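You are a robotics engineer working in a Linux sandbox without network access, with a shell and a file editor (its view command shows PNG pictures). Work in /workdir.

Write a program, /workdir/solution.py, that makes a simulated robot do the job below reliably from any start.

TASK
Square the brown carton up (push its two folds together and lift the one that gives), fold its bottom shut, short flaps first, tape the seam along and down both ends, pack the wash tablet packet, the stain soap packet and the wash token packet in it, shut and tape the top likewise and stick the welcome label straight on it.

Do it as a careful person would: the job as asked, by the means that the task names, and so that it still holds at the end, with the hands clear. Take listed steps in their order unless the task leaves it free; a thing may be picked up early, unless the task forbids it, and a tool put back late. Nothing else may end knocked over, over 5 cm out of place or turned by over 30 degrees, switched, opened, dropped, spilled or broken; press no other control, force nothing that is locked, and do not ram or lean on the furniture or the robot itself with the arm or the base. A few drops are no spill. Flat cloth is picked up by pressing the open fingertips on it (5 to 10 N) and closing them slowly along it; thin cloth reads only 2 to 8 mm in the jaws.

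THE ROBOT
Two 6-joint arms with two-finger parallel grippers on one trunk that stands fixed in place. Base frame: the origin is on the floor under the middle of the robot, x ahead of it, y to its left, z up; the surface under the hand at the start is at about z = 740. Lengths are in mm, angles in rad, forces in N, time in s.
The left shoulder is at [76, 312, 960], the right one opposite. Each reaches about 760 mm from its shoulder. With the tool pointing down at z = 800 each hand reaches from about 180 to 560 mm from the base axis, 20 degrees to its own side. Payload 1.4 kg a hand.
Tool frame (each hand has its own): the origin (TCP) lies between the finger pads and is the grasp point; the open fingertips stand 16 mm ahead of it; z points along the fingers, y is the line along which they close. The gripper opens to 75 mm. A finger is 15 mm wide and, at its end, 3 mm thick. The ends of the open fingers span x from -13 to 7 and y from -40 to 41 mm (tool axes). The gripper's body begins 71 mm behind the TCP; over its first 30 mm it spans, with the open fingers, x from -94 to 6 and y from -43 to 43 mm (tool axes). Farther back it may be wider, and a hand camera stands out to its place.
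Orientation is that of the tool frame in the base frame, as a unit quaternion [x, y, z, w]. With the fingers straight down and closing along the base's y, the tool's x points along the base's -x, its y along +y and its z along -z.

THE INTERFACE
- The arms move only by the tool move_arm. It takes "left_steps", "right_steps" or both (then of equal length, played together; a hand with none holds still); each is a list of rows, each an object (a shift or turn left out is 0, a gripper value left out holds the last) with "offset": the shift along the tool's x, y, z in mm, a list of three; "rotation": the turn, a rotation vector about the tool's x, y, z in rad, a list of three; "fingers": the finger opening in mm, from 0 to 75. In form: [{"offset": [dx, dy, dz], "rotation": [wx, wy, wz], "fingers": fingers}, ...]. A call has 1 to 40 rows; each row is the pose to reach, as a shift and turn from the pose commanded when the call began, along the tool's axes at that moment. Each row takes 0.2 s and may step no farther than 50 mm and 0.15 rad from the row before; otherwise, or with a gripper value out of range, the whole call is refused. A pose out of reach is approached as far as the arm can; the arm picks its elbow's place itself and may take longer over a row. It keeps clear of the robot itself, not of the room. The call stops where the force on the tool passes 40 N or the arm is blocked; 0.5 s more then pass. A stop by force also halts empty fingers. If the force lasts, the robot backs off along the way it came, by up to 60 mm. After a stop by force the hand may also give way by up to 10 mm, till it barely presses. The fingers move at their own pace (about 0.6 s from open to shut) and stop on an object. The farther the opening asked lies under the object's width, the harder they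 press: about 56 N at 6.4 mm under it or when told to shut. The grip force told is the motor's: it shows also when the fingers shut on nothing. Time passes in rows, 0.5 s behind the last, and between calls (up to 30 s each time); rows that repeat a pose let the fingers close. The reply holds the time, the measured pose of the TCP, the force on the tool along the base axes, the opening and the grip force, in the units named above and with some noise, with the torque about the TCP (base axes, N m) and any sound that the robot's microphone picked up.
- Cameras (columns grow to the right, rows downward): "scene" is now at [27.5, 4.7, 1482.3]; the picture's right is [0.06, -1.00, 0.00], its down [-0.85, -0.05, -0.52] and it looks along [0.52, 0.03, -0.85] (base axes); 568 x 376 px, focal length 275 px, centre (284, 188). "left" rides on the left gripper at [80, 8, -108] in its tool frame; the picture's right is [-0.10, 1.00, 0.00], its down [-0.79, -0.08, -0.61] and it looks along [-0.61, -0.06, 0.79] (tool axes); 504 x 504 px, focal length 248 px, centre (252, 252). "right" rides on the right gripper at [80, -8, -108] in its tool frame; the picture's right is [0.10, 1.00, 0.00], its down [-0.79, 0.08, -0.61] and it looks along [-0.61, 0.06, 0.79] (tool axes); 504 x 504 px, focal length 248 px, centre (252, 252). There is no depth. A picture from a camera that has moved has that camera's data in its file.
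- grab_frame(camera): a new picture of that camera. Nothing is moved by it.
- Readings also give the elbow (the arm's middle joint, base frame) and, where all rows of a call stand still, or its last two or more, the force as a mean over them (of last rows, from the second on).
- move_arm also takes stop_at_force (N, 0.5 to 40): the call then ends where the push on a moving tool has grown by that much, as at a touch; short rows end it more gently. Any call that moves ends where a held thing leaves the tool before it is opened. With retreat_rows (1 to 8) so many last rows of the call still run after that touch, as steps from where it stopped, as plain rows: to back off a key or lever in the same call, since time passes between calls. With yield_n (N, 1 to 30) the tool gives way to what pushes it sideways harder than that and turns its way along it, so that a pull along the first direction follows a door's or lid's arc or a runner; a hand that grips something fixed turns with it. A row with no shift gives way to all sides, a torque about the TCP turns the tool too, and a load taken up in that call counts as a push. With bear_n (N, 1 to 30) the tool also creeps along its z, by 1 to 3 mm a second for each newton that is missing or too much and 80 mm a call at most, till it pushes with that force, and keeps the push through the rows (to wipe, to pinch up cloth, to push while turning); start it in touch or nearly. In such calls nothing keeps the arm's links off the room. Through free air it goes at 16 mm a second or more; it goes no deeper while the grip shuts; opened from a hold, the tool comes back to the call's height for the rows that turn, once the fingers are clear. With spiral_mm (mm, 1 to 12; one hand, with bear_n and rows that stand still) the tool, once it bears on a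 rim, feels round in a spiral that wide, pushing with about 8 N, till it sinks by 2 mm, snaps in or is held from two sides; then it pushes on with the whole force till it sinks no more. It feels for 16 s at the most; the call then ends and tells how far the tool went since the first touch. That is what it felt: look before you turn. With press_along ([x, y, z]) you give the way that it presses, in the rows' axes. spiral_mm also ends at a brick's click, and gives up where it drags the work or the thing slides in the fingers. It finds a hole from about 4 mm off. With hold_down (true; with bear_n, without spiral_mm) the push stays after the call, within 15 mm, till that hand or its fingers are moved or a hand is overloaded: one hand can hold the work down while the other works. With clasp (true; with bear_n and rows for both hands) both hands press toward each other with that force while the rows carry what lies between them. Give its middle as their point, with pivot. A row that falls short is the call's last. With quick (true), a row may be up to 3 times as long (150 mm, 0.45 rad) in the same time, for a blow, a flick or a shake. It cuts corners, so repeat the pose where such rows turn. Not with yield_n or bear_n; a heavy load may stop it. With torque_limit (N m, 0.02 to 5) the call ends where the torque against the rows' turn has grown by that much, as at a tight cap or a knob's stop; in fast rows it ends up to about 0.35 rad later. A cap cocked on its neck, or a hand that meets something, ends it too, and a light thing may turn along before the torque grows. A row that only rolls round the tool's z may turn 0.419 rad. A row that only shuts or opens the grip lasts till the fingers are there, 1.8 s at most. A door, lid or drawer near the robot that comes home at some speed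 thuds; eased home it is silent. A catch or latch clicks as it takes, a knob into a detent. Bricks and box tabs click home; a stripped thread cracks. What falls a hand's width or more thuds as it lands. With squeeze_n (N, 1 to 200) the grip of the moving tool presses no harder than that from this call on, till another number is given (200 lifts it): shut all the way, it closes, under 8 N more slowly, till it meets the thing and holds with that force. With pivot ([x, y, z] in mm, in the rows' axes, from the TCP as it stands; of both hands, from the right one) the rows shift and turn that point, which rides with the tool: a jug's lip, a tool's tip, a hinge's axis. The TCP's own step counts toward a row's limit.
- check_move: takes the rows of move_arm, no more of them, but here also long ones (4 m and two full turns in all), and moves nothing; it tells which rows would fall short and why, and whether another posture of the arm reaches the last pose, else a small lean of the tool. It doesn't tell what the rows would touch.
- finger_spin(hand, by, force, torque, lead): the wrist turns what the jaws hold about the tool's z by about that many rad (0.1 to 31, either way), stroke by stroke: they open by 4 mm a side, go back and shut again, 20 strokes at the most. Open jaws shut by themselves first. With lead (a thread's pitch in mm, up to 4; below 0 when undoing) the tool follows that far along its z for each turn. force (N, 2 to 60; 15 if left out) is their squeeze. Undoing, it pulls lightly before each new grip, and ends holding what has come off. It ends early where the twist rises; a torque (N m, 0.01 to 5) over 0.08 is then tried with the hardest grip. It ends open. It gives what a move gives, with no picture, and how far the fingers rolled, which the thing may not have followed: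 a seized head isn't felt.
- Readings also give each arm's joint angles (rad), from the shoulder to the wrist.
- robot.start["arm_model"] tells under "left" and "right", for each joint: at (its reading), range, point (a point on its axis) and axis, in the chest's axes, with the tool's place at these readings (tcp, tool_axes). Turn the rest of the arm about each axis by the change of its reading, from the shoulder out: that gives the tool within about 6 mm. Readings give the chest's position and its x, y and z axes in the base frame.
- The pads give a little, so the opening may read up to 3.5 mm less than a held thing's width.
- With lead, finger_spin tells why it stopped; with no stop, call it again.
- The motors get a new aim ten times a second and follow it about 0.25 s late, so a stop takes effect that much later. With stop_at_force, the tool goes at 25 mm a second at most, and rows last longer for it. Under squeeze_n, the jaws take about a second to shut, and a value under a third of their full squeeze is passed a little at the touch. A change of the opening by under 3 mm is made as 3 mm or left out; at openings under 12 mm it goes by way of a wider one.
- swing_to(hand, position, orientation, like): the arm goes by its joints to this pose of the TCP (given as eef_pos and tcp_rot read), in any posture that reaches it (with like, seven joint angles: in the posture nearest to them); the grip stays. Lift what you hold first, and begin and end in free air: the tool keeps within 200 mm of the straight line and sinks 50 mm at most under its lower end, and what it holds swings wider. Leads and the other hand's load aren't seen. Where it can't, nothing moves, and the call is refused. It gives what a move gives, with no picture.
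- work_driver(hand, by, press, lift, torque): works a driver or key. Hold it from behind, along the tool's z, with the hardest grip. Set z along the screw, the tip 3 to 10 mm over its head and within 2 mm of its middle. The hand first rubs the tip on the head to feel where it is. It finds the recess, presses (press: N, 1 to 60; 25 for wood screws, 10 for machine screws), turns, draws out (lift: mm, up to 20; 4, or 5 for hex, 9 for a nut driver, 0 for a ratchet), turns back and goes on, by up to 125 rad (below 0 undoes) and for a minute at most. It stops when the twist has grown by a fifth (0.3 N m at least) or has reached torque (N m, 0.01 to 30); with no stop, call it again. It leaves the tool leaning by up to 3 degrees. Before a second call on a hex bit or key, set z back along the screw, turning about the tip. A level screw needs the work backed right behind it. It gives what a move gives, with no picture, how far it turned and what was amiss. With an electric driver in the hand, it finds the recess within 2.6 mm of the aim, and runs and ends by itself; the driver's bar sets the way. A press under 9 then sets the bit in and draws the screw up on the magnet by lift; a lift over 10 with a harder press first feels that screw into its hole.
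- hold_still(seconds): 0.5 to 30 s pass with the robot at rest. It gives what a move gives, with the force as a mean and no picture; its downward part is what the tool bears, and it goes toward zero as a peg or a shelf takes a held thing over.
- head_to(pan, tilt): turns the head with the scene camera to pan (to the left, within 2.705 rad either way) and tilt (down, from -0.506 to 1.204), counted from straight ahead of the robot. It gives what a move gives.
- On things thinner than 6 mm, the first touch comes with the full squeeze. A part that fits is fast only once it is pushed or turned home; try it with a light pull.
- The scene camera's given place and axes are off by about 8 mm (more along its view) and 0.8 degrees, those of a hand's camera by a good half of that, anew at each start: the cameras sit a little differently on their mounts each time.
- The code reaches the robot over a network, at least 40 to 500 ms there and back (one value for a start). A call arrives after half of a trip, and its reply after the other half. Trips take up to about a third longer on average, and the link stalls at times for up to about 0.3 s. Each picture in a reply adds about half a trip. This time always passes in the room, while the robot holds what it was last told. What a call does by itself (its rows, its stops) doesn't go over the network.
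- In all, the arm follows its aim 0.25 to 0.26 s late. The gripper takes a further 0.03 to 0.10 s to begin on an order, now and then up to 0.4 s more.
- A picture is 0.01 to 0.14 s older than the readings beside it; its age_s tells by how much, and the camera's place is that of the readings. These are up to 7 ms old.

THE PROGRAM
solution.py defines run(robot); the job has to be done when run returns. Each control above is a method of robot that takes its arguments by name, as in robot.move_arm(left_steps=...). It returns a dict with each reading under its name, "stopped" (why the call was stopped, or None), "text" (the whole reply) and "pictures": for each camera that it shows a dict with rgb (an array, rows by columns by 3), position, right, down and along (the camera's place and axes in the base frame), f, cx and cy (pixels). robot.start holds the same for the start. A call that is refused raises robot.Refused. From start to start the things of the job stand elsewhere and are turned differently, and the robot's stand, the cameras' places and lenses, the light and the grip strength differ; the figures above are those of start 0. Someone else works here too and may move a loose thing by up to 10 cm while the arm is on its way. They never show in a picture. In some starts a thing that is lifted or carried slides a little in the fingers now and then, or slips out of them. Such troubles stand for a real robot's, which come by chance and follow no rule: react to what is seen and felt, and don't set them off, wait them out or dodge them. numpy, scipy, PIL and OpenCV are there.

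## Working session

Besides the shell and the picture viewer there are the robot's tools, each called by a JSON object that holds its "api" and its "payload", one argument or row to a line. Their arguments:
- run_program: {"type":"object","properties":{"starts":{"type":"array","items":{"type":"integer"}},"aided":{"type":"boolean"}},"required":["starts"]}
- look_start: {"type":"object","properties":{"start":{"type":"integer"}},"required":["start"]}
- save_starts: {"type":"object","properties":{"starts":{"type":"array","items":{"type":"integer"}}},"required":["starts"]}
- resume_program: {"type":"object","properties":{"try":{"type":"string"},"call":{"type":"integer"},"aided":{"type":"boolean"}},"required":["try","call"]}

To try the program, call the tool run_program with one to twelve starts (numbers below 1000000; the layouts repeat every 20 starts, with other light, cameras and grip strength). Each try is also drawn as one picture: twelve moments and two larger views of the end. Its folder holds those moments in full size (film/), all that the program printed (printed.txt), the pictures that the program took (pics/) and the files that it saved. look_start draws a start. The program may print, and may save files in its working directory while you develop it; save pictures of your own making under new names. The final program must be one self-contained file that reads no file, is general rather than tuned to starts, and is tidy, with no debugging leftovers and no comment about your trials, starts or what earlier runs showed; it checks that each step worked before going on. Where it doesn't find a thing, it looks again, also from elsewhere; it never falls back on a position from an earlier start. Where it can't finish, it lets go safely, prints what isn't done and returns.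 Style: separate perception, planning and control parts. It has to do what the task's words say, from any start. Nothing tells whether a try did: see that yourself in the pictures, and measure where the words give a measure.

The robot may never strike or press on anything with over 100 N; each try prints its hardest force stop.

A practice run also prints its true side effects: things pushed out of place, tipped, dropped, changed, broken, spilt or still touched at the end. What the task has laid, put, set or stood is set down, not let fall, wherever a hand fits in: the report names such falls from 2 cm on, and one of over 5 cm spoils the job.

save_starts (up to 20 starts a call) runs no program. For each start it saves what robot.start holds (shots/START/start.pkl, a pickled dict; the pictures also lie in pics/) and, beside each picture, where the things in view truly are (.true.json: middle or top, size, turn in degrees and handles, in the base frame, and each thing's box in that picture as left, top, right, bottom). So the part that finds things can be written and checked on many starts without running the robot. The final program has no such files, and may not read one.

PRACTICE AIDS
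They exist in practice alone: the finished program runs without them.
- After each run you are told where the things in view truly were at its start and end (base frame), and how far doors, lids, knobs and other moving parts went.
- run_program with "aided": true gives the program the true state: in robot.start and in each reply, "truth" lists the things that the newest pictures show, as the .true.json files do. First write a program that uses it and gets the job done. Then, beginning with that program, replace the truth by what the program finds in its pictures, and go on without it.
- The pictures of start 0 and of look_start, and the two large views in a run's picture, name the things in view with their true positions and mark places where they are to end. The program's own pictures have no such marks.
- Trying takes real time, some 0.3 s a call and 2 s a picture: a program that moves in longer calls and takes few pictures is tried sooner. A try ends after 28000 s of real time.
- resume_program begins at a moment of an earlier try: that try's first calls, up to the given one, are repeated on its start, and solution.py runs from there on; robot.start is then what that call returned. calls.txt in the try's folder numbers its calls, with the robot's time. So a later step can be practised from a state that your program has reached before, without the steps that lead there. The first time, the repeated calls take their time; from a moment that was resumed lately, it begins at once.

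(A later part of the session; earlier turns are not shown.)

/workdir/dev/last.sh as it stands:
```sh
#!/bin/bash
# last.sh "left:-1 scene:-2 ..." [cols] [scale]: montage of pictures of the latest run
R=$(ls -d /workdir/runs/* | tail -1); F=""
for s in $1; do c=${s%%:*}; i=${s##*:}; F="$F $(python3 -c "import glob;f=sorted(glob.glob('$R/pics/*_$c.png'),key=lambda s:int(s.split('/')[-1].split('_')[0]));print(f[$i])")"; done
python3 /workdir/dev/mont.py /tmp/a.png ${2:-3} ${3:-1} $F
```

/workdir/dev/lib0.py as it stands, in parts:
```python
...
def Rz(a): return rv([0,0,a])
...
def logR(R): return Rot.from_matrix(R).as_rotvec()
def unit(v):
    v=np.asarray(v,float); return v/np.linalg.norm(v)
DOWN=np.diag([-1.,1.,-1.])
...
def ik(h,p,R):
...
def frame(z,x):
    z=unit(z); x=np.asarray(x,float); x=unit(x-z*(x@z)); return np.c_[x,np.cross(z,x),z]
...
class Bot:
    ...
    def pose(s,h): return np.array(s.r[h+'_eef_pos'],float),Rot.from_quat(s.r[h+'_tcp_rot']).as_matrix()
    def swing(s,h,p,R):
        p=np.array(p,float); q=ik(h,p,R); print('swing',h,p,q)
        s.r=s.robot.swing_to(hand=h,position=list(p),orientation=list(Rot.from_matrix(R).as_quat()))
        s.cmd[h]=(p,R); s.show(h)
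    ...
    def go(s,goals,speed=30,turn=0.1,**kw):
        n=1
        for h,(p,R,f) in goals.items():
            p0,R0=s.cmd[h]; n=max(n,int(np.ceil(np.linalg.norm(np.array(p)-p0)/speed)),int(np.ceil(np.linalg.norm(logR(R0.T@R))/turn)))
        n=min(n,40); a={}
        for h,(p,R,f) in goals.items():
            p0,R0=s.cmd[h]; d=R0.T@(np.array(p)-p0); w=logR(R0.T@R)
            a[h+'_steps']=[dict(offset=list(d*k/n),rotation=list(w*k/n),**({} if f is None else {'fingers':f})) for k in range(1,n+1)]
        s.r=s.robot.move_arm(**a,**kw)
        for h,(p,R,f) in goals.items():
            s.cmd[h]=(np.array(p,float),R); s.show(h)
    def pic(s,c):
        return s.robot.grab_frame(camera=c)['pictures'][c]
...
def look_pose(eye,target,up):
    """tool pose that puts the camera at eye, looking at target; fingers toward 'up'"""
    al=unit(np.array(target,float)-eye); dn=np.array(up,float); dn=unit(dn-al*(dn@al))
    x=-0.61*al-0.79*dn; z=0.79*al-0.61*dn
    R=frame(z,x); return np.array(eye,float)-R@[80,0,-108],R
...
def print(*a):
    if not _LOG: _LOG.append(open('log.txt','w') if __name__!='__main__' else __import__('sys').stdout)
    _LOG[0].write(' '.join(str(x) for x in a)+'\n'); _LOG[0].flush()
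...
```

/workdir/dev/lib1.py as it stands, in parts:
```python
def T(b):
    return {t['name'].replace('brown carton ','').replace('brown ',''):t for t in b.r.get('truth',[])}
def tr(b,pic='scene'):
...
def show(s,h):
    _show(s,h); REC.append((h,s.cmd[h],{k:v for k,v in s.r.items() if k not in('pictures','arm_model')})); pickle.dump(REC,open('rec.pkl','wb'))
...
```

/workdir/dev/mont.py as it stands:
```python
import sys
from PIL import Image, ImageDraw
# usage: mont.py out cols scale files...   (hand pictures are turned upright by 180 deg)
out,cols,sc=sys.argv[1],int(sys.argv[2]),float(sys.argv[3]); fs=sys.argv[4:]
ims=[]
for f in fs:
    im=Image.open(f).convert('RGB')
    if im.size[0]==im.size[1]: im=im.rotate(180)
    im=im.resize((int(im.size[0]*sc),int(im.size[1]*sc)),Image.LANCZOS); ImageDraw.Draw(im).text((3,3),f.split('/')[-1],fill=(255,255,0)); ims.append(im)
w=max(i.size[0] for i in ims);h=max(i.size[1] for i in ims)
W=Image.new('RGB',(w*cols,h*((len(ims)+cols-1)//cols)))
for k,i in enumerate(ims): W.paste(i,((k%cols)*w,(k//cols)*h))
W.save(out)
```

{"api": "run_program", "payload": {
  "starts": [14],
  "aided": true
}}

```text
start 14: the program ran to its end; ended at 67 s after 42 calls; force stops 0; side effects: wc tablets is still touched; picture: runs/011_start14/film.png
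truly, at the start (base frame, mm): brown carton middle [347.0, -61.0, 742.0], turned -85.0 degrees; wash tablet packet middle [373.0, 198.0, 758.0], turned 111.0 degrees; brown carton inside top [303.0, -65.0, 818.0], turned -85.0 degrees; stain soap packet middle [559.0, 298.0, 755.0], turned -155.0 degrees; wash token packet middle [264.0, 206.0, 755.0], turned 177.0 degrees; welcome label middle [557.0, -359.0, 815.0], turned -92.0 degrees; brown carton back bottom flap middle [273.0, -219.0, 751.0], turned to 0.0 degrees (shut 90.0, open 0.0); brown carton back wall middle [361.0, -210.0, 751.0], turned to 178.0 degrees (shut 90.0, open 0.0); brown carton front bottom flap middle [259.0, -69.0, 742.0], turned to 0.0 degrees (shut 90.0, open 0.0); brown carton left bottom flap middle [259.0, -34.0, 748.0], turned to 0.0 degrees (shut 90.0, open 0.0); brown carton left wall middle [344.0, -26.0, 748.0], turned to 2.0 degrees (shut 90.0, open 0.0); brown carton back top flap middle [450.0, -202.0, 751.0], turned to 0.0 degrees (shut 90.0, open 0.0); brown carton front top flap middle [436.0, -53.0, 742.0], turned to 0.0 degrees (shut 90.0, open 0.0); brown carton left top flap middle [428.0, -18.0, 748.0], turned to 0.0 degrees (shut 90.0, open 0.0); label feeder middle [583.0, -360.0, 777.0], turned -92.0 degrees; leaflet middle [708.0, -3.0, 873.0], turned -86.0 degrees
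truly, at the end (base frame, mm): brown carton middle [356.0, -68.0, 742.0], turned -87.0 degrees; wash tablet packet middle [374.0, 197.0, 758.0], turned 113.0 degrees; brown carton inside top [312.0, -70.0, 819.0], turned -87.0 degrees; stain soap packet middle [559.0, 298.0, 755.0], turned -155.0 degrees; wash token packet middle [264.0, 206.0, 755.0], turned 177.0 degrees; welcome label middle [557.0, -359.0, 815.0], turned -92.0 degrees; brown carton left wall middle [354.0, -22.0, 782.0], turned to 29.6 degrees (shut 90.0, open 0.0); brown carton right wall middle [366.0, -244.0, 779.0], turned to 29.6 degrees (shut 90.0, open 0.0); brown carton back wall middle [364.0, -198.0, 820.0], turned to 150.4 degrees (shut 90.0, open 0.0); brown carton left bottom flap middle [269.0, -27.0, 782.0], turned to 0.0 degrees (shut 90.0, open 0.0); brown carton left top flap middle [439.0, -17.0, 782.0], turned to 0.0 degrees (shut 90.0, open 0.0); brown carton right bottom flap middle [282.0, -248.0, 779.0], turned to 0.0 degrees (shut 90.0, open 0.0); brown carton right top flap middle [451.0, -239.0, 779.0], turned to 0.0 degrees (shut 90.0, open 0.0); brown carton back bottom flap middle [275.0, -203.0, 820.0], turned to 0.0 degrees (shut 90.0, open 0.0); brown carton back top flap middle [453.0, -193.0, 820.0], turned to 0.0 degrees (shut 90.0, open 0.0); brown carton front bottom flap middle [268.0, -73.0, 742.0], turned to 0.1 degrees (shut 90.0, open 0.0)
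truly, parts that move: brown carton back bottom flap turns from 90 (shut) to 0 (open) degrees: 0 at the start, 0 to 0 on the way, 0 at the end; brown carton back wall turns from 90 (shut) to 0 (open) degrees: 178 at the start, 92 to 178 on the way, 150.4 at the end; brown carton front bottom flap turns from 90 (shut) to 0 (open) degrees: 0 at the start, 0 to 0.1 on the way, 0.1 at the end; brown carton left bottom flap turns from 90 (shut) to 0 (open) degrees: 0 at the start, 0 to 0 on the way, 0 at the end; brown carton left wall turns from 90 (shut) to 0 (open) degrees: 2 at the start, 2 to 88 on the way, 29.6 at the end; brown carton back top flap turns from 90 (shut) to 0 (open) degrees: 0 at the start, 0 to 0 on the way, 0 at the end; brown carton front top flap turns from 90 (shut) to 0 (open) degrees: 0 at the start, 0 to 0 on the way, -0 at the end; brown carton left top flap turns from 90 (shut) to 0 (open) degrees: 0 at the start, 0 to 0 on the way, 0 at the end
```

```bash
cd /workdir/dev; R=$(ls -d ../runs/* | tail -1); grep RES $R/log.txt;  ./last.sh "left:-1 right:-1 scene:-2"
```

```text
RES 15 9 W 8.8 F [0.0, -7.0, -1.5] [0.4, 6.3, 1.4] [348.0, -60.0, 746.0] 2
RES 25 6 W 8.5 F [-0.2, -5.7, -0.6] [0.3, 5.9, 1.8] [349.0, -60.0, 753.0] 6
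RES 35 5 W 8.5 F [-0.1, -7.5, 0.8] [-1.2, 6.1, 3.9] [350.0, -58.0, 759.0] 9
RES 45 4 W 8.5 F [4.5, -8.8, 0.6] [-0.6, 5.3, 4.5] [350.0, -55.0, 765.0] 12
RES 60 4 W 52.0 F [4.1, -3.2, 0.3] [0.1, 4.3, 2.7] [355.0, -55.0, 744.0] 1
RES 75 4 W 71.5 F [2.6, -3.8, 1.2] [-0.1, 5.2, 2.6] [354.0, -56.0, 742.0] 0
RES 90 4 W 88.0 F [4.4, -2.7, 1.7] [-0.4, 2.9, 1.4] [354.0, -56.0, 743.0] 1
RES 75 0 W 71.7 F [-1.2, -0.5, -0.3] [1.3, 1.1, 2.6] [354.0, -56.0, 743.0] 0
RES 60 0 W 30.8 F [2.0, -0.4, -0.4] [1.2, 1.4, 3.3] [355.0, -56.0, 742.0] 0
RES 45 0 W 30.8 F [-2.4, 0.4, 0.3] [0.8, 1.2, 2.9] [355.0, -56.0, 742.0] 0
RES 30 0 W 30.8 F [-0.3, 0.6, 0.0] [1.8, 1.9, 2.1] [355.0, -56.0, 742.0] 0
RES 30.8
RES 45 2 W 30.2 F [-3.3, 0.9, -0.4] [-0.8, 0.9, 7.2] [356.0, -66.0, 747.0] 3
RES 60 2 W 30.2 F [1.7, -0.6, -0.7] [-1.0, 0.7, 7.2] [356.0, -66.0, 747.0] 3
RES 75 4 W 30.1 F [-2.0, 0.6, -0.3] [-1.7, 2.3, 7.0] [357.0, -67.0, 748.0] 3
RES 90 4 W 30.1 F [0.6, 0.1, -1.1] [-1.6, 1.8, 6.8] [357.0, -67.0, 748.0] 3
RES 100 4 W 30.0 F [2.2, -0.1, 0.6] [-0.8, 1.3, 7.4] [356.0, -67.0, 747.0] 3
RES 110 4 W 29.6 F [1.8, -1.7, 1.3] [-1.6, 0.2, 2.7] [356.0, -68.0, 742.0] 0
RES 120 4 W 29.6 F [1.7, -0.8, 0.0] [-0.4, 0.0, 3.2] [356.0, -68.0, 742.0] 0
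RES 130 4 W 29.6 F [3.1, 0.2, -0.2] [-1.0, -0.1, 5.0] [356.0, -68.0, 742.0] 0
RES 120 0 W 29.6 F [-0.4, 0.5, -1.3] [-1.2, 0.2, 8.4] [356.0, -68.0, 742.0] 0
RES 105 0 W 29.6 F [-1.6, 1.2, 0.0] [0.0, -0.6, 6.5] [356.0, -68.0, 742.0] 0
RES 90 0 W 29.6 F [-3.4, 1.8, -0.2] [-0.1, 0.0, 6.4] [356.0, -68.0, 742.0] 0
RES 75 0 W 29.6 F [-1.2, 1.7, -0.4] [-0.4, 0.1, 8.0] [356.0, -68.0, 742.0] 0
RES 60 0 W 29.6 F [-1.9, 0.9, -0.2] [-0.4, -0.9, 6.3] [356.0, -68.0, 742.0] 0
RES 45 0 W 29.6 F [1.0, 0.6, 0.2] [-0.7, -1.2, 7.3] [356.0, -68.0, 742.0] 0
RES 29.6
```

View /tmp/a.png

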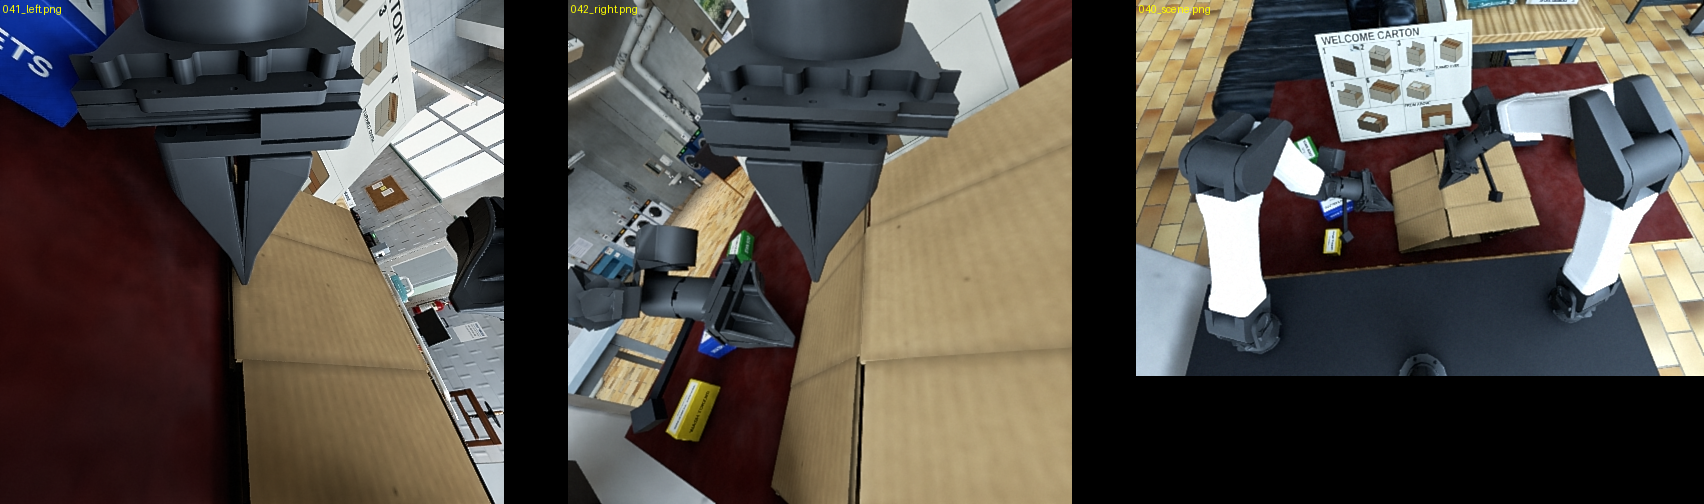

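```bash
cd /workdir/dev; cat > e3.py <<'EOF'
ROL=np.array([135,-48,0.]); GRIP=np.array([-80,-18,-6.]); BETA=np.radians(30)
TG=frame([np.sin(BETA),0,-np.cos(BETA)],[-1,0,0])   # tool axes in gun axes
def gunpose(roller,phi,psi):
    d=np.array([np.cos(psi),np.sin(psi),0]); x=-d*np.cos(phi)-ez*np.sin(phi); y=-d*np.sin(phi)+ez*np.cos(phi)
    G=np.c_[x,y,np.cross(x,y)]; return np.array(roller)+G@(GRIP-ROL),G@TG
def aim(eye,target,up,off=0.35):
    eye=np.array(eye,float); al=unit(np.array(target,float)-eye); dn=np.array(up,float); dn=unit(dn-al*(dn@al))
    return look_pose(eye,eye+al*np.cos(off)+dn*np.sin(off),dn)
psi=np.radians(165); d=np.array([np.cos(psi),np.sin(psi),0]); S=np.array([550,-150,765.]); PH=np.radians(40)
PL=(np.array([520,-50,760.]),frame([0.1,-0.8,-0.6],[-1,0,0]))
def G(b):
    t=T(b); print('RES',{k:(v['centre'],v.get('yaw'),v.get('tilt'),v.get('size')) for k,v in t.items() if 'tape' in k or k=='carton'})
def run(robot):
    b=Bot(robot); b.go({'right':(np.array([330,-480,930.]),DOWN,60)}); t=tr(b,'right'); g=t['red tape gun']; print(g)
    Rg=Rz(np.radians(g['yaw'])); p=np.array(g['centre'])+Rg@GRIP; R=Rg@TG
    b.go({'right':(p+ez*80,R,60)}); b.go({'right':(p,R,60)},speed=15); b.pic('right')
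    b.go({'right':(p,R,0)}); b.go({'right':(p+ez*150,R,0)},speed=15); tr(b,'right'); G(b)
    b.go({'right':(*gunpose(S+ez*100,PH,psi),0)}); 
    b.swing('left',PL[0]+ez*100,PL[1]); b.go({'left':(PL[0],PL[1],75)}); tr(b,'left'); G(b); b.pic('right'); b.pic('scene')
    for z in [30,10,0,-10,-25]:
        b.go({'right':(*gunpose(S+ez*z,PH,psi),0)},speed=10); G(b)
    b.pic('left')
    for s in [20,50,80,110]:
        b.go({'right':(*gunpose(S+d*s-ez*25,PH,psi),0)},speed=10); b.pic('left'); G(b)
    tr(b)
if __name__=='__main__':
    np.set_printoptions(precision=2)
    for s in [0,110]:
      for ph in [40,70,100]: print(s,ph,ik('right',*gunpose(S+d*s,np.radians(ph),psi)))
    print(ik('left',*PL))
EOF
cat lib0.py lib1.py e3.py > ../solution.py; python3 ../solution.py
```

```text
0 40 [ 0.15  0.3   2.62 -0.92  0.88  1.91]
0 70 [0.03 0.4  1.94 0.08 0.67 2.02]
0 100 [-0.05  1.09  0.69  1.16  0.53  2.  ]
110 40 [ 0.4   0.08  3.01 -1.15  1.1   2.03]
110 70 [ 0.14  0.05  2.42 -0.13  0.75  2.14]
110 100 [0.01 0.56 1.65 0.64 0.54 2.11]
[0.41 1.24 1.08 0.22 0.81 0.71]
```

```bash
cd /workdir/dev; sed -i 's/psi=np.radians(165)/psi=np.radians(172)/; s/PL=(np.array(\[520,-50,760.\])/PL=(np.array([540,-20,748.])/; s/(PL\[0\],PL\[1\],75)/(PL[0],PL[1],0)/; s/\[20,50,80,110\]/[20,50,90]/; s/S=np.array(\[550,-150,765.\])/S=np.array([555,-130,765.])/' e3.py; cat lib0.py lib1.py e3.py > ../solution.py; python3 ../solution.py
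```

```text
0 40 [ 0.12  0.33  2.53 -0.8   0.74  1.82]
0 70 [0.05 0.49 1.78 0.26 0.61 1.88]
0 100 None
110 40 [ 0.27  0.07  2.96 -1.03  0.88  1.91]
110 70 [0.12 0.12 2.3  0.03 0.65 1.97]
110 100 [0.04 0.69 1.43 0.89 0.52 1.93]
[0.35 1.32 0.96 0.32 0.78 0.63]
```

{"api": "run_program", "payload": {
  "starts": [15],
  "aided": true
}}

```text
start 15: the program ran to its end; ended at 29 s after 27 calls; force stops 0; side effects: wc carton left top is still touched; picture: runs/012_start15/film.png
truly, at the start (base frame, mm): brown carton middle [445.0, -30.0, 742.0], turned -90.0 degrees; wash tablet packet middle [623.0, 130.0, 758.0], turned -13.0 degrees; brown carton inside top [400.0, -30.0, 818.0], turned -90.0 degrees; stain soap packet middle [616.0, 258.0, 755.0], turned 124.0 degrees; wash token packet middle [633.0, 38.0, 755.0], turned -83.0 degrees; welcome label middle [540.0, -385.0, 815.0], turned -90.0 degrees; brown carton back bottom flap middle [356.0, -180.0, 751.0], turned to 0.0 degrees (shut 90.0, open 0.0); brown carton front bottom flap middle [356.0, -30.0, 742.0], turned to 0.0 degrees (shut 90.0, open 0.0); brown carton back wall middle [445.0, -180.0, 751.0], turned to 178.0 degrees (shut 90.0, open 0.0); brown carton left bottom flap middle [360.0, 5.0, 748.0], turned to 0.0 degrees (shut 90.0, open 0.0); brown carton left wall middle [445.0, 5.0, 748.0], turned to 2.0 degrees (shut 90.0, open 0.0); brown carton back top flap middle [534.0, -180.0, 751.0], turned to 0.0 degrees (shut 90.0, open 0.0); brown carton front top flap middle [534.0, -30.0, 742.0], turned to 0.0 degrees (shut 90.0, open 0.0); brown carton left top flap middle [530.0, 5.0, 748.0], turned to 0.0 degrees (shut 90.0, open 0.0); label feeder middle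 [566.0, -385.0, 777.0], turned -90.0 degrees
truly, at the end (base frame, mm): wash tablet packet middle [623.0, 130.0, 758.0], turned -13.0 degrees; brown carton inside top [401.0, -31.0, 818.0], turned -90.0 degrees; stain soap packet middle [616.0, 258.0, 755.0], turned 124.0 degrees; wash token packet middle [633.0, 38.0, 755.0], turned -83.0 degrees; welcome label middle [540.0, -385.0, 815.0], turned -90.0 degrees; brown carton front top flap middle [535.0, -31.0, 742.0], turned to -0.0 degrees (shut 90.0, open 0.0); brown carton left top flap middle [531.0, 4.0, 748.0], turned to 0.4 degrees (shut 90.0, open 0.0); brown carton left wall middle [446.0, 4.0, 748.0], turned to 2.0 degrees (shut 90.0, open 0.0); brown carton front bottom flap middle [357.0, -30.0, 742.0], turned to -0.0 degrees (shut 90.0, open 0.0); brown carton back bottom flap middle [356.0, -180.0, 751.0], turned to 0.0 degrees (shut 90.0, open 0.0); brown carton back top flap middle [534.0, -181.0, 751.0], turned to 0.0 degrees (shut 90.0, open 0.0); brown carton left bottom flap middle [361.0, 5.0, 748.0], turned to 0.0 degrees (shut 90.0, open 0.0); brown carton back wall middle [445.0, -181.0, 751.0], turned to 178.0 degrees (shut 90.0, open 0.0); leaflet middle [784.0, -50.0, 873.0], turned -90.0 degrees; label feeder middle [566.0, -385.0, 777.0], turned -90.0 degrees
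truly, parts that move: brown carton back bottom flap turns from 90 (shut) to 0 (open) degrees: 0 at the start, 0 to 0 on the way, 0 at the end; brown carton front bottom flap turns from 90 (shut) to 0 (open) degrees: 0 at the start, 0 to 0 on the way, -0 at the end; brown carton back wall turns from 90 (shut) to 0 (open) degrees: 178 at the start, 178 to 178 on the way, 178 at the end; brown carton left bottom flap turns from 90 (shut) to 0 (open) degrees: 0 at the start, 0 to 0 on the way, 0 at the end; brown carton left wall turns from 90 (shut) to 0 (open) degrees: 2 at the start, 2 to 2 on the way, 2 at the end; brown carton back top flap turns from 90 (shut) to 0 (open) degrees: 0 at the start, 0 to 0 on the way, 0 at the end; brown carton front top flap turns from 90 (shut) to 0 (open) degrees: 0 at the start, 0 to 0 on the way, -0 at the end; brown carton left top flap turns from 90 (shut) to 0 (open) degrees: 0 at the start, 0 to 0.4 on the way, 0.4 at the end
```

```bash
cd /workdir/dev; R=$(ls -d ../runs/* | tail -1); cut -c1-200 $R/log.txt | grep -v TRUTH;  ./last.sh "right:2 right:3 left:1 left:2 left:-1 scene:-1"
```

```text
  t 3.0 r [ 329 -481  932] err [-1 -1  2] F [-2  3  0] w 60.2 
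{'name': 'red tape gun', 'centre': [454.0, -538.0, 769.0], 'size': [307.0, 125.0, 58.0], 'yaw': -2.0, 'tilt': 0, 'foot_top_z': [740.0, 798.0], 'handles': [[359.0, -552.0, 769.0]]}
  t 5.0 r [ 374 -553  847] err [1 0 4] F [-1  1  0] w 60.2 
  t 6.8 r [ 374 -555  766] err [ 1 -2  3] F [1 1 1] w 60.2 
  t 8.1 r [ 374 -555  765] err [ 0 -2  2] F [-1  0  2] w 21.8 
  t 10.3 r [ 373 -554  882] err [ -1  -1 -31] F [ 1  1 -1] w 0.0 stopped in row 9 (right hand): the held thing left the tool; the commanded pose is now the measured one
RES {'carton': ([445.0, -30.0, 742.0], -90.0, 0, [220.0, 101.0, 4.0]), 'red tape gun': ([426.0, -544.0, 769.0], -3.0, 0, [307.0, 125.0, 58.0])}
  t 14.6 r [ 412 -104  996] err [  0   0 -30] F [0 0 2] w 0.0 
swing left [540. -20. 848.] [0.3 1.1 1.  0.5 0.8 0.6]
  t 16.0 l [539 -20 845] err [-1  0 -3] F [ 5 -2 -1] w 74.9 
  t 17.4 l [545 -25 768] err [ 5 -5 20] F [-6  2  4] w 0.0 
RES {}
  t 19.9 r [ 412 -105  925] err [  0  -1 -31] F [1 0 1] w 0.0 
RES {}
  t 20.9 r [ 411 -104  906] err [ -1   0 -30] F [1 0 2] w 0.0 
RES {}
  t 21.7 r [ 412 -104  894] err [  0  -1 -32] F [0 0 1] w 0.0 
RES {}
  t 22.5 r [ 410 -105  884] err [ -1  -1 -32] F [1 0 1] w 0.0 
RES {}
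  t 23.6 r [ 409 -104  869] err [ -3   0 -32] F [ 1  0 -1] w 0.0 
RES {'red tape gun': ([426.0, -544.0, 769.0], -3.0, 0, [307.0, 125.0, 58.0])}
  t 24.8 r [ 390 -102  867] err [ -2  -1 -34] F [1 0 0] w 0.0 
RES {}
  t 26.4 r [361 -99 868] err [ -1  -2 -34] F [ 0  0 -2] w 0.0 
RES {}
  t 28.2 r [322 -93 870] err [ -1  -1 -31] F [ 0 -1  0] w 0.0 
RES {}
```

View /tmp/a.png

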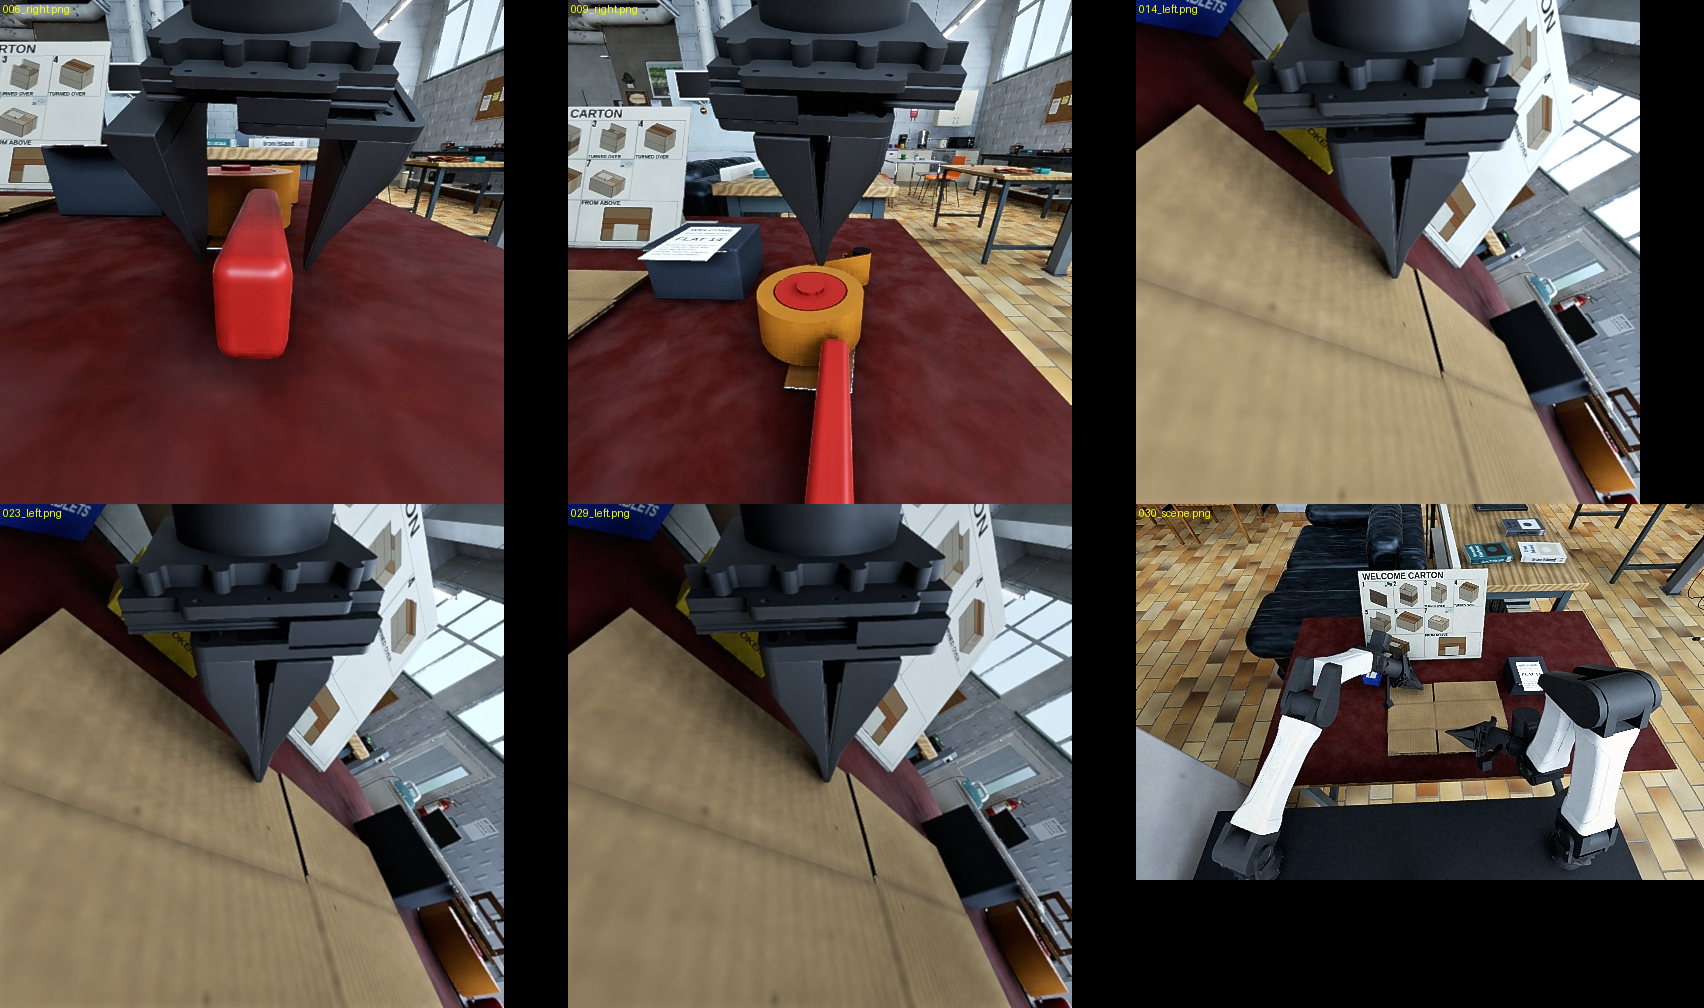

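```bash
cd /workdir/dev; python3 - <<'EOF'
s=open('lib0.py').read()
s=s.replace("""            s.cmd[h]=(np.array(p,float),R); s.show(h)
    def pic""","""            s.cmd[h]=(np.array(p,float),R) if not s.r['stopped'] else s.pose(h); s.show(h)
    def pic""")
open('lib0.py','w').write(s)
s=open('e3.py').read()
s=s.replace("GRIP=np.array([-80,-18,-6.])","GRIP=np.array([-47,-18,-8.])")
s=s.replace("""    b.go({'right':(p,R,0)}); b.go({'right':(p+ez*150,R,0)},speed=15); tr(b,'right'); G(b)
""","""    b.go({'right':(p,R,0)}); b.go({'right':(p,R,0)}); print(b.r['right_finger_force'])
    for z in [10,20,40,70,110,150]:
        b.go({'right':(p+ez*z,R,0)},speed=8); G(b); print(b.r['right_torque'],b.r['right_finger_force'],np.degrees(logR(b.pose('right')[1]@R.T)))
    b.r=robot.hold_still(seconds=5); tr(b,'right'); G(b); print(b.r['right_mean force'])
""")
s=s.replace("PL=(np.array([540,-20,748.]),frame([0.1,-0.8,-0.6],[-1,0,0]))","PL=(np.array([500,-20,752.]),frame([0.0,-0.7,-0.7],[-1,0,0]))")
s=s.replace("""    tr(b)
if __name__""","""    tr(b)
if __name__""")
s=s.replace("G(b)\n    b.pic('left')","tr(b,'right'); G(b)\n    b.pic('left')")
open('e3.py','w').write(s)
EOF
cat lib0.py lib1.py e3.py > ../solution.py; python3 ../solution.py
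```

```text
0 40 [ 0.11  0.48  2.43 -0.84  0.73  1.81]
0 70 [0.05 0.59 1.77 0.17 0.61 1.88]
0 100 None
110 40 [ 0.23  0.3   2.87 -1.15  0.84  1.89]
110 70 [ 0.11  0.25  2.31 -0.09  0.65  1.97]
110 100 [0.04 0.71 1.53 0.76 0.52 1.94]
[0.4  1.24 1.01 0.52 0.86 0.53]
```

{"api": "run_program", "payload": {
  "starts": [15],
  "aided": true
}}

```text
start 15: the program ran to its end; ended at 41 s after 39 calls; force stops 0; side effects: wc carton left top is still touched; wc gun is still touched; picture: runs/013_start15/film.png
truly, at the start (base frame, mm): brown carton middle [445.0, -30.0, 742.0], turned -90.0 degrees; wash tablet packet middle [623.0, 130.0, 758.0], turned -13.0 degrees; brown carton inside top [400.0, -30.0, 818.0], turned -90.0 degrees; stain soap packet middle [616.0, 258.0, 755.0], turned 124.0 degrees; wash token packet middle [633.0, 38.0, 755.0], turned -83.0 degrees; welcome label middle [540.0, -385.0, 815.0], turned -90.0 degrees; brown carton back bottom flap middle [356.0, -180.0, 751.0], turned to 0.0 degrees (shut 90.0, open 0.0); brown carton front bottom flap middle [356.0, -30.0, 742.0], turned to 0.0 degrees (shut 90.0, open 0.0); brown carton back wall middle [445.0, -180.0, 751.0], turned to 178.0 degrees (shut 90.0, open 0.0); brown carton left bottom flap middle [360.0, 5.0, 748.0], turned to 0.0 degrees (shut 90.0, open 0.0); brown carton left wall middle [445.0, 5.0, 748.0], turned to 2.0 degrees (shut 90.0, open 0.0); brown carton back top flap middle [534.0, -180.0, 751.0], turned to 0.0 degrees (shut 90.0, open 0.0); brown carton front top flap middle [534.0, -30.0, 742.0], turned to 0.0 degrees (shut 90.0, open 0.0); brown carton left top flap middle [530.0, 5.0, 748.0], turned to 0.0 degrees (shut 90.0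, open 0.0); label feeder middle [566.0, -385.0, 777.0], turned -90.0 degrees
truly, at the end (base frame, mm): wash tablet packet middle [623.0, 130.0, 758.0], turned -13.0 degrees; brown carton inside top [402.0, -31.0, 819.0], turned -90.0 degrees; wash token packet middle [633.0, 38.0, 755.0], turned -83.0 degrees; welcome label middle [540.0, -385.0, 815.0], turned -90.0 degrees; brown carton front top flap middle [535.0, -32.0, 742.0], turned to 0.0 degrees (shut 90.0, open 0.0); brown carton left top flap middle [531.0, 3.0, 748.0], turned to 0.4 degrees (shut 90.0, open 0.0); brown carton left wall middle [447.0, 4.0, 748.0], turned to 2.0 degrees (shut 90.0, open 0.0); red tape gun middle [406.0, -111.0, 885.0], turned -7.0 degrees; brown carton left bottom flap middle [362.0, 4.0, 748.0], turned to 0.0 degrees (shut 90.0, open 0.0); brown carton front bottom flap middle [357.0, -31.0, 742.0], turned to -0.0 degrees (shut 90.0, open 0.0); brown carton back top flap middle [534.0, -182.0, 751.0], turned to 0.5 degrees (shut 90.0, open 0.0); brown carton back bottom flap middle [357.0, -181.0, 751.0], turned to 0.0 degrees (shut 90.0, open 0.0); brown carton back wall middle [445.0, -181.0, 751.0], turned to 178.0 degrees (shut 90.0, open 0.0); leaflet middle [784.0, -50.0, 873.0], turned -90.0 degrees; label feeder middle [566.0, -385.0, 777.0], turned -90.0 degrees
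truly, parts that move: brown carton back bottom flap turns from 90 (shut) to 0 (open) degrees: 0 at the start, 0 to 0 on the way, 0 at the end; brown carton front bottom flap turns from 90 (shut) to 0 (open) degrees: 0 at the start, 0 to 0 on the way, -0 at the end; brown carton back wall turns from 90 (shut) to 0 (open) degrees: 178 at the start, 178 to 178 on the way, 178 at the end; brown carton left bottom flap turns from 90 (shut) to 0 (open) degrees: 0 at the start, 0 to 0 on the way, 0 at the end; brown carton left wall turns from 90 (shut) to 0 (open) degrees: 2 at the start, 2 to 2 on the way, 2 at the end; brown carton back top flap turns from 90 (shut) to 0 (open) degrees: 0 at the start, 0 to 0.6 on the way, 0.5 at the end; brown carton front top flap turns from 90 (shut) to 0 (open) degrees: 0 at the start, 0 to 0 on the way, 0 at the end; brown carton left top flap turns from 90 (shut) to 0 (open) degrees: 0 at the start, 0 to 0.4 on the way, 0.4 at the end
```

```bash
cd /workdir/dev; R=$(ls -d ../runs/* | tail -1); cut -c1-200 $R/log.txt | grep -v TRUTH | sed "s/'carton': ([^)]*)//";  ./last.sh "right:2 right:3 left:1 left:2 left:-1 scene:-1"
```

```text
  t 3.0 r [ 329 -481  932] err [-1 -1  2] F [-2  3  0] w 60.2 
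{'name': 'red tape gun', 'centre': [454.0, -538.0, 769.0], 'size': [307.0, 125.0, 58.0], 'yaw': -2.0, 'tilt': 0, 'foot_top_z': [740.0, 798.0], 'handles': [[359.0, -552.0, 769.0]]}
  t 5.0 r [ 408 -553  846] err [1 1 5] F [-1  0  1] w 60.2 
  t 6.8 r [ 407 -556  764] err [ 1 -2  3] F [1 0 1] w 60.2 
  t 8.1 r [ 407 -557  764] err [ 1 -2  3] F [ 1 -1  2] w 21.8 
  t 8.9 r [ 407 -557  764] err [ 1 -2  3] F [1 1 2] w 21.8 
53.1
  t 9.9 r [ 407 -556  765] err [ 0 -2 -6] F [ 2 -2 -5] w 21.8 
RES {, 'red tape gun': ([453.0, -537.0, 770.0], -4.0, 2, [307.0, 125.0, 58.0])}
[-0.18, -0.14, -0.02] 52.9 [-0.3 -0.   0.1]
  t 10.9 r [ 401 -552  770] err [ -6   2 -11] F [ 2 -1 -5] w 21.8 
RES {, 'red tape gun': ([447.0, -533.0, 774.0], -4.0, 3, [307.0, 125.0, 58.0])}
[-0.13, 0.06, -0.05] 53.1 [ 0.5  1.4 -0.1]
  t 12.1 r [ 389 -544  781] err [-17  11 -20] F [ 1  0 -6] w 21.8 
RES {, 'red tape gun': ([435.0, -525.0, 783.0], -4.0, 6, [307.0, 125.0, 58.0])}
[-0.05, 0.24, 0.02] 52.7 [ 2.1  4.2 -0.2]
  t 13.5 r [ 389 -545  812] err [-17  10 -20] F [ 1  0 -6] w 21.8 
RES {, 'red tape gun': ([435.0, -527.0, 813.0], -4.0, 6, [307.0, 125.0, 58.0])}
[-0.06, 0.27, 0.01] 53.2 [ 1.8  4.4 -0.3]
  t 15.1 r [ 390 -547  851] err [-16   8 -20] F [ 2 -1 -5] w 21.8 
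RES {, 'red tape gun': ([437.0, -529.0, 852.0], -4.0, 6, [307.0, 125.0, 58.0])}
[-0.12, 0.22, -0.02] 52.5 [ 1.8  4.5 -0.5]
  t 16.7 r [ 392 -548  890] err [-15   7 -21] F [-1  2 -5] w 21.8 
RES {, 'red tape gun': ([438.0, -530.0, 892.0], -4.0, 6, [307.0, 125.0, 58.0])}
[-0.06, 0.28, -0.04] 52.7 [ 1.8  4.6 -0.5]
RES {, 'red tape gun': ([438.0, -530.0, 892.0], -4.0, 6, [307.0, 125.0, 58.0])}
[0.08, 0.12, -4.74]
  t 26.7 r [ 432 -109  980] err [ -5  -3 -25] F [ 1 -1 -3] w 21.8 
swing left [500. -20. 852.] [0.4 1.1 0.9 0.8 0.9 0.5]
  t 28.1 l [498 -19 848] err [-2  1 -4] F [-6  2  0] w 74.9 
  t 29.4 l [502 -23 769] err [ 2 -3 17] F [-3  2  3] w 0.0 
RES {'red tape gun': ([474.0, -128.0, 956.0], -12.0, 88, [307.0, 125.0, 58.0])}
  t 31.9 r [ 435 -108  922] err [ -2  -3 -13] F [1 0 0] w 21.8 
RES {'red tape gun': ([478.0, -128.0, 901.0], -11.0, 89, [307.0, 125.0, 58.0])}
  t 33.1 r [ 439 -107  914] err [ 2 -2 -1] F [-1  0  0] w 21.8 
RES {'red tape gun': ([483.0, -126.0, 897.0], -10.0, 90, [307.0, 125.0, 58.0])}
  t 34.0 r [ 441 -106  911] err [ 4 -1  6] F [-1  0  1] w 21.8 
RES {'red tape gun': ([486.0, -125.0, 895.0], -9.0, 90, [307.0, 125.0, 58.0])}
  t 35.0 r [ 440 -105  905] err [ 3  0 10] F [-1 -1  2] w 21.8 
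RES {'red tape gun': ([487.0, -124.0, 891.0], -8.0, 90, [307.0, 125.0, 58.0])}
  t 36.1 r [ 444 -106  898] err [ 7  0 18] F [-1 -1  3] w 21.8 
RES {'red tape gun': ([490.0, -122.0, 887.0], -7.0, 91, [307.0, 125.0, 58.0])}
  t 37.5 r [ 426 -103  897] err [ 8  0 17] F [2 0 0] w 21.8 
RES {'red tape gun': ([473.0, -122.0, 886.0], -8.0, 91, [307.0, 125.0, 58.0])}
  t 39.0 r [397 -99 896] err [10  0 16] F [ 2  0 -2] w 21.8 
RES {'red tape gun': ([444.0, -117.0, 885.0], -8.0, 91, [307.0, 125.0, 58.0])}
  t 41.0 r [358 -93 896] err [10  0 16] F [1 0 1] w 21.8 
RES {'red tape gun': ([406.0, -111.0, 885.0], -7.0, 91, [307.0, 125.0, 58.0])}
```

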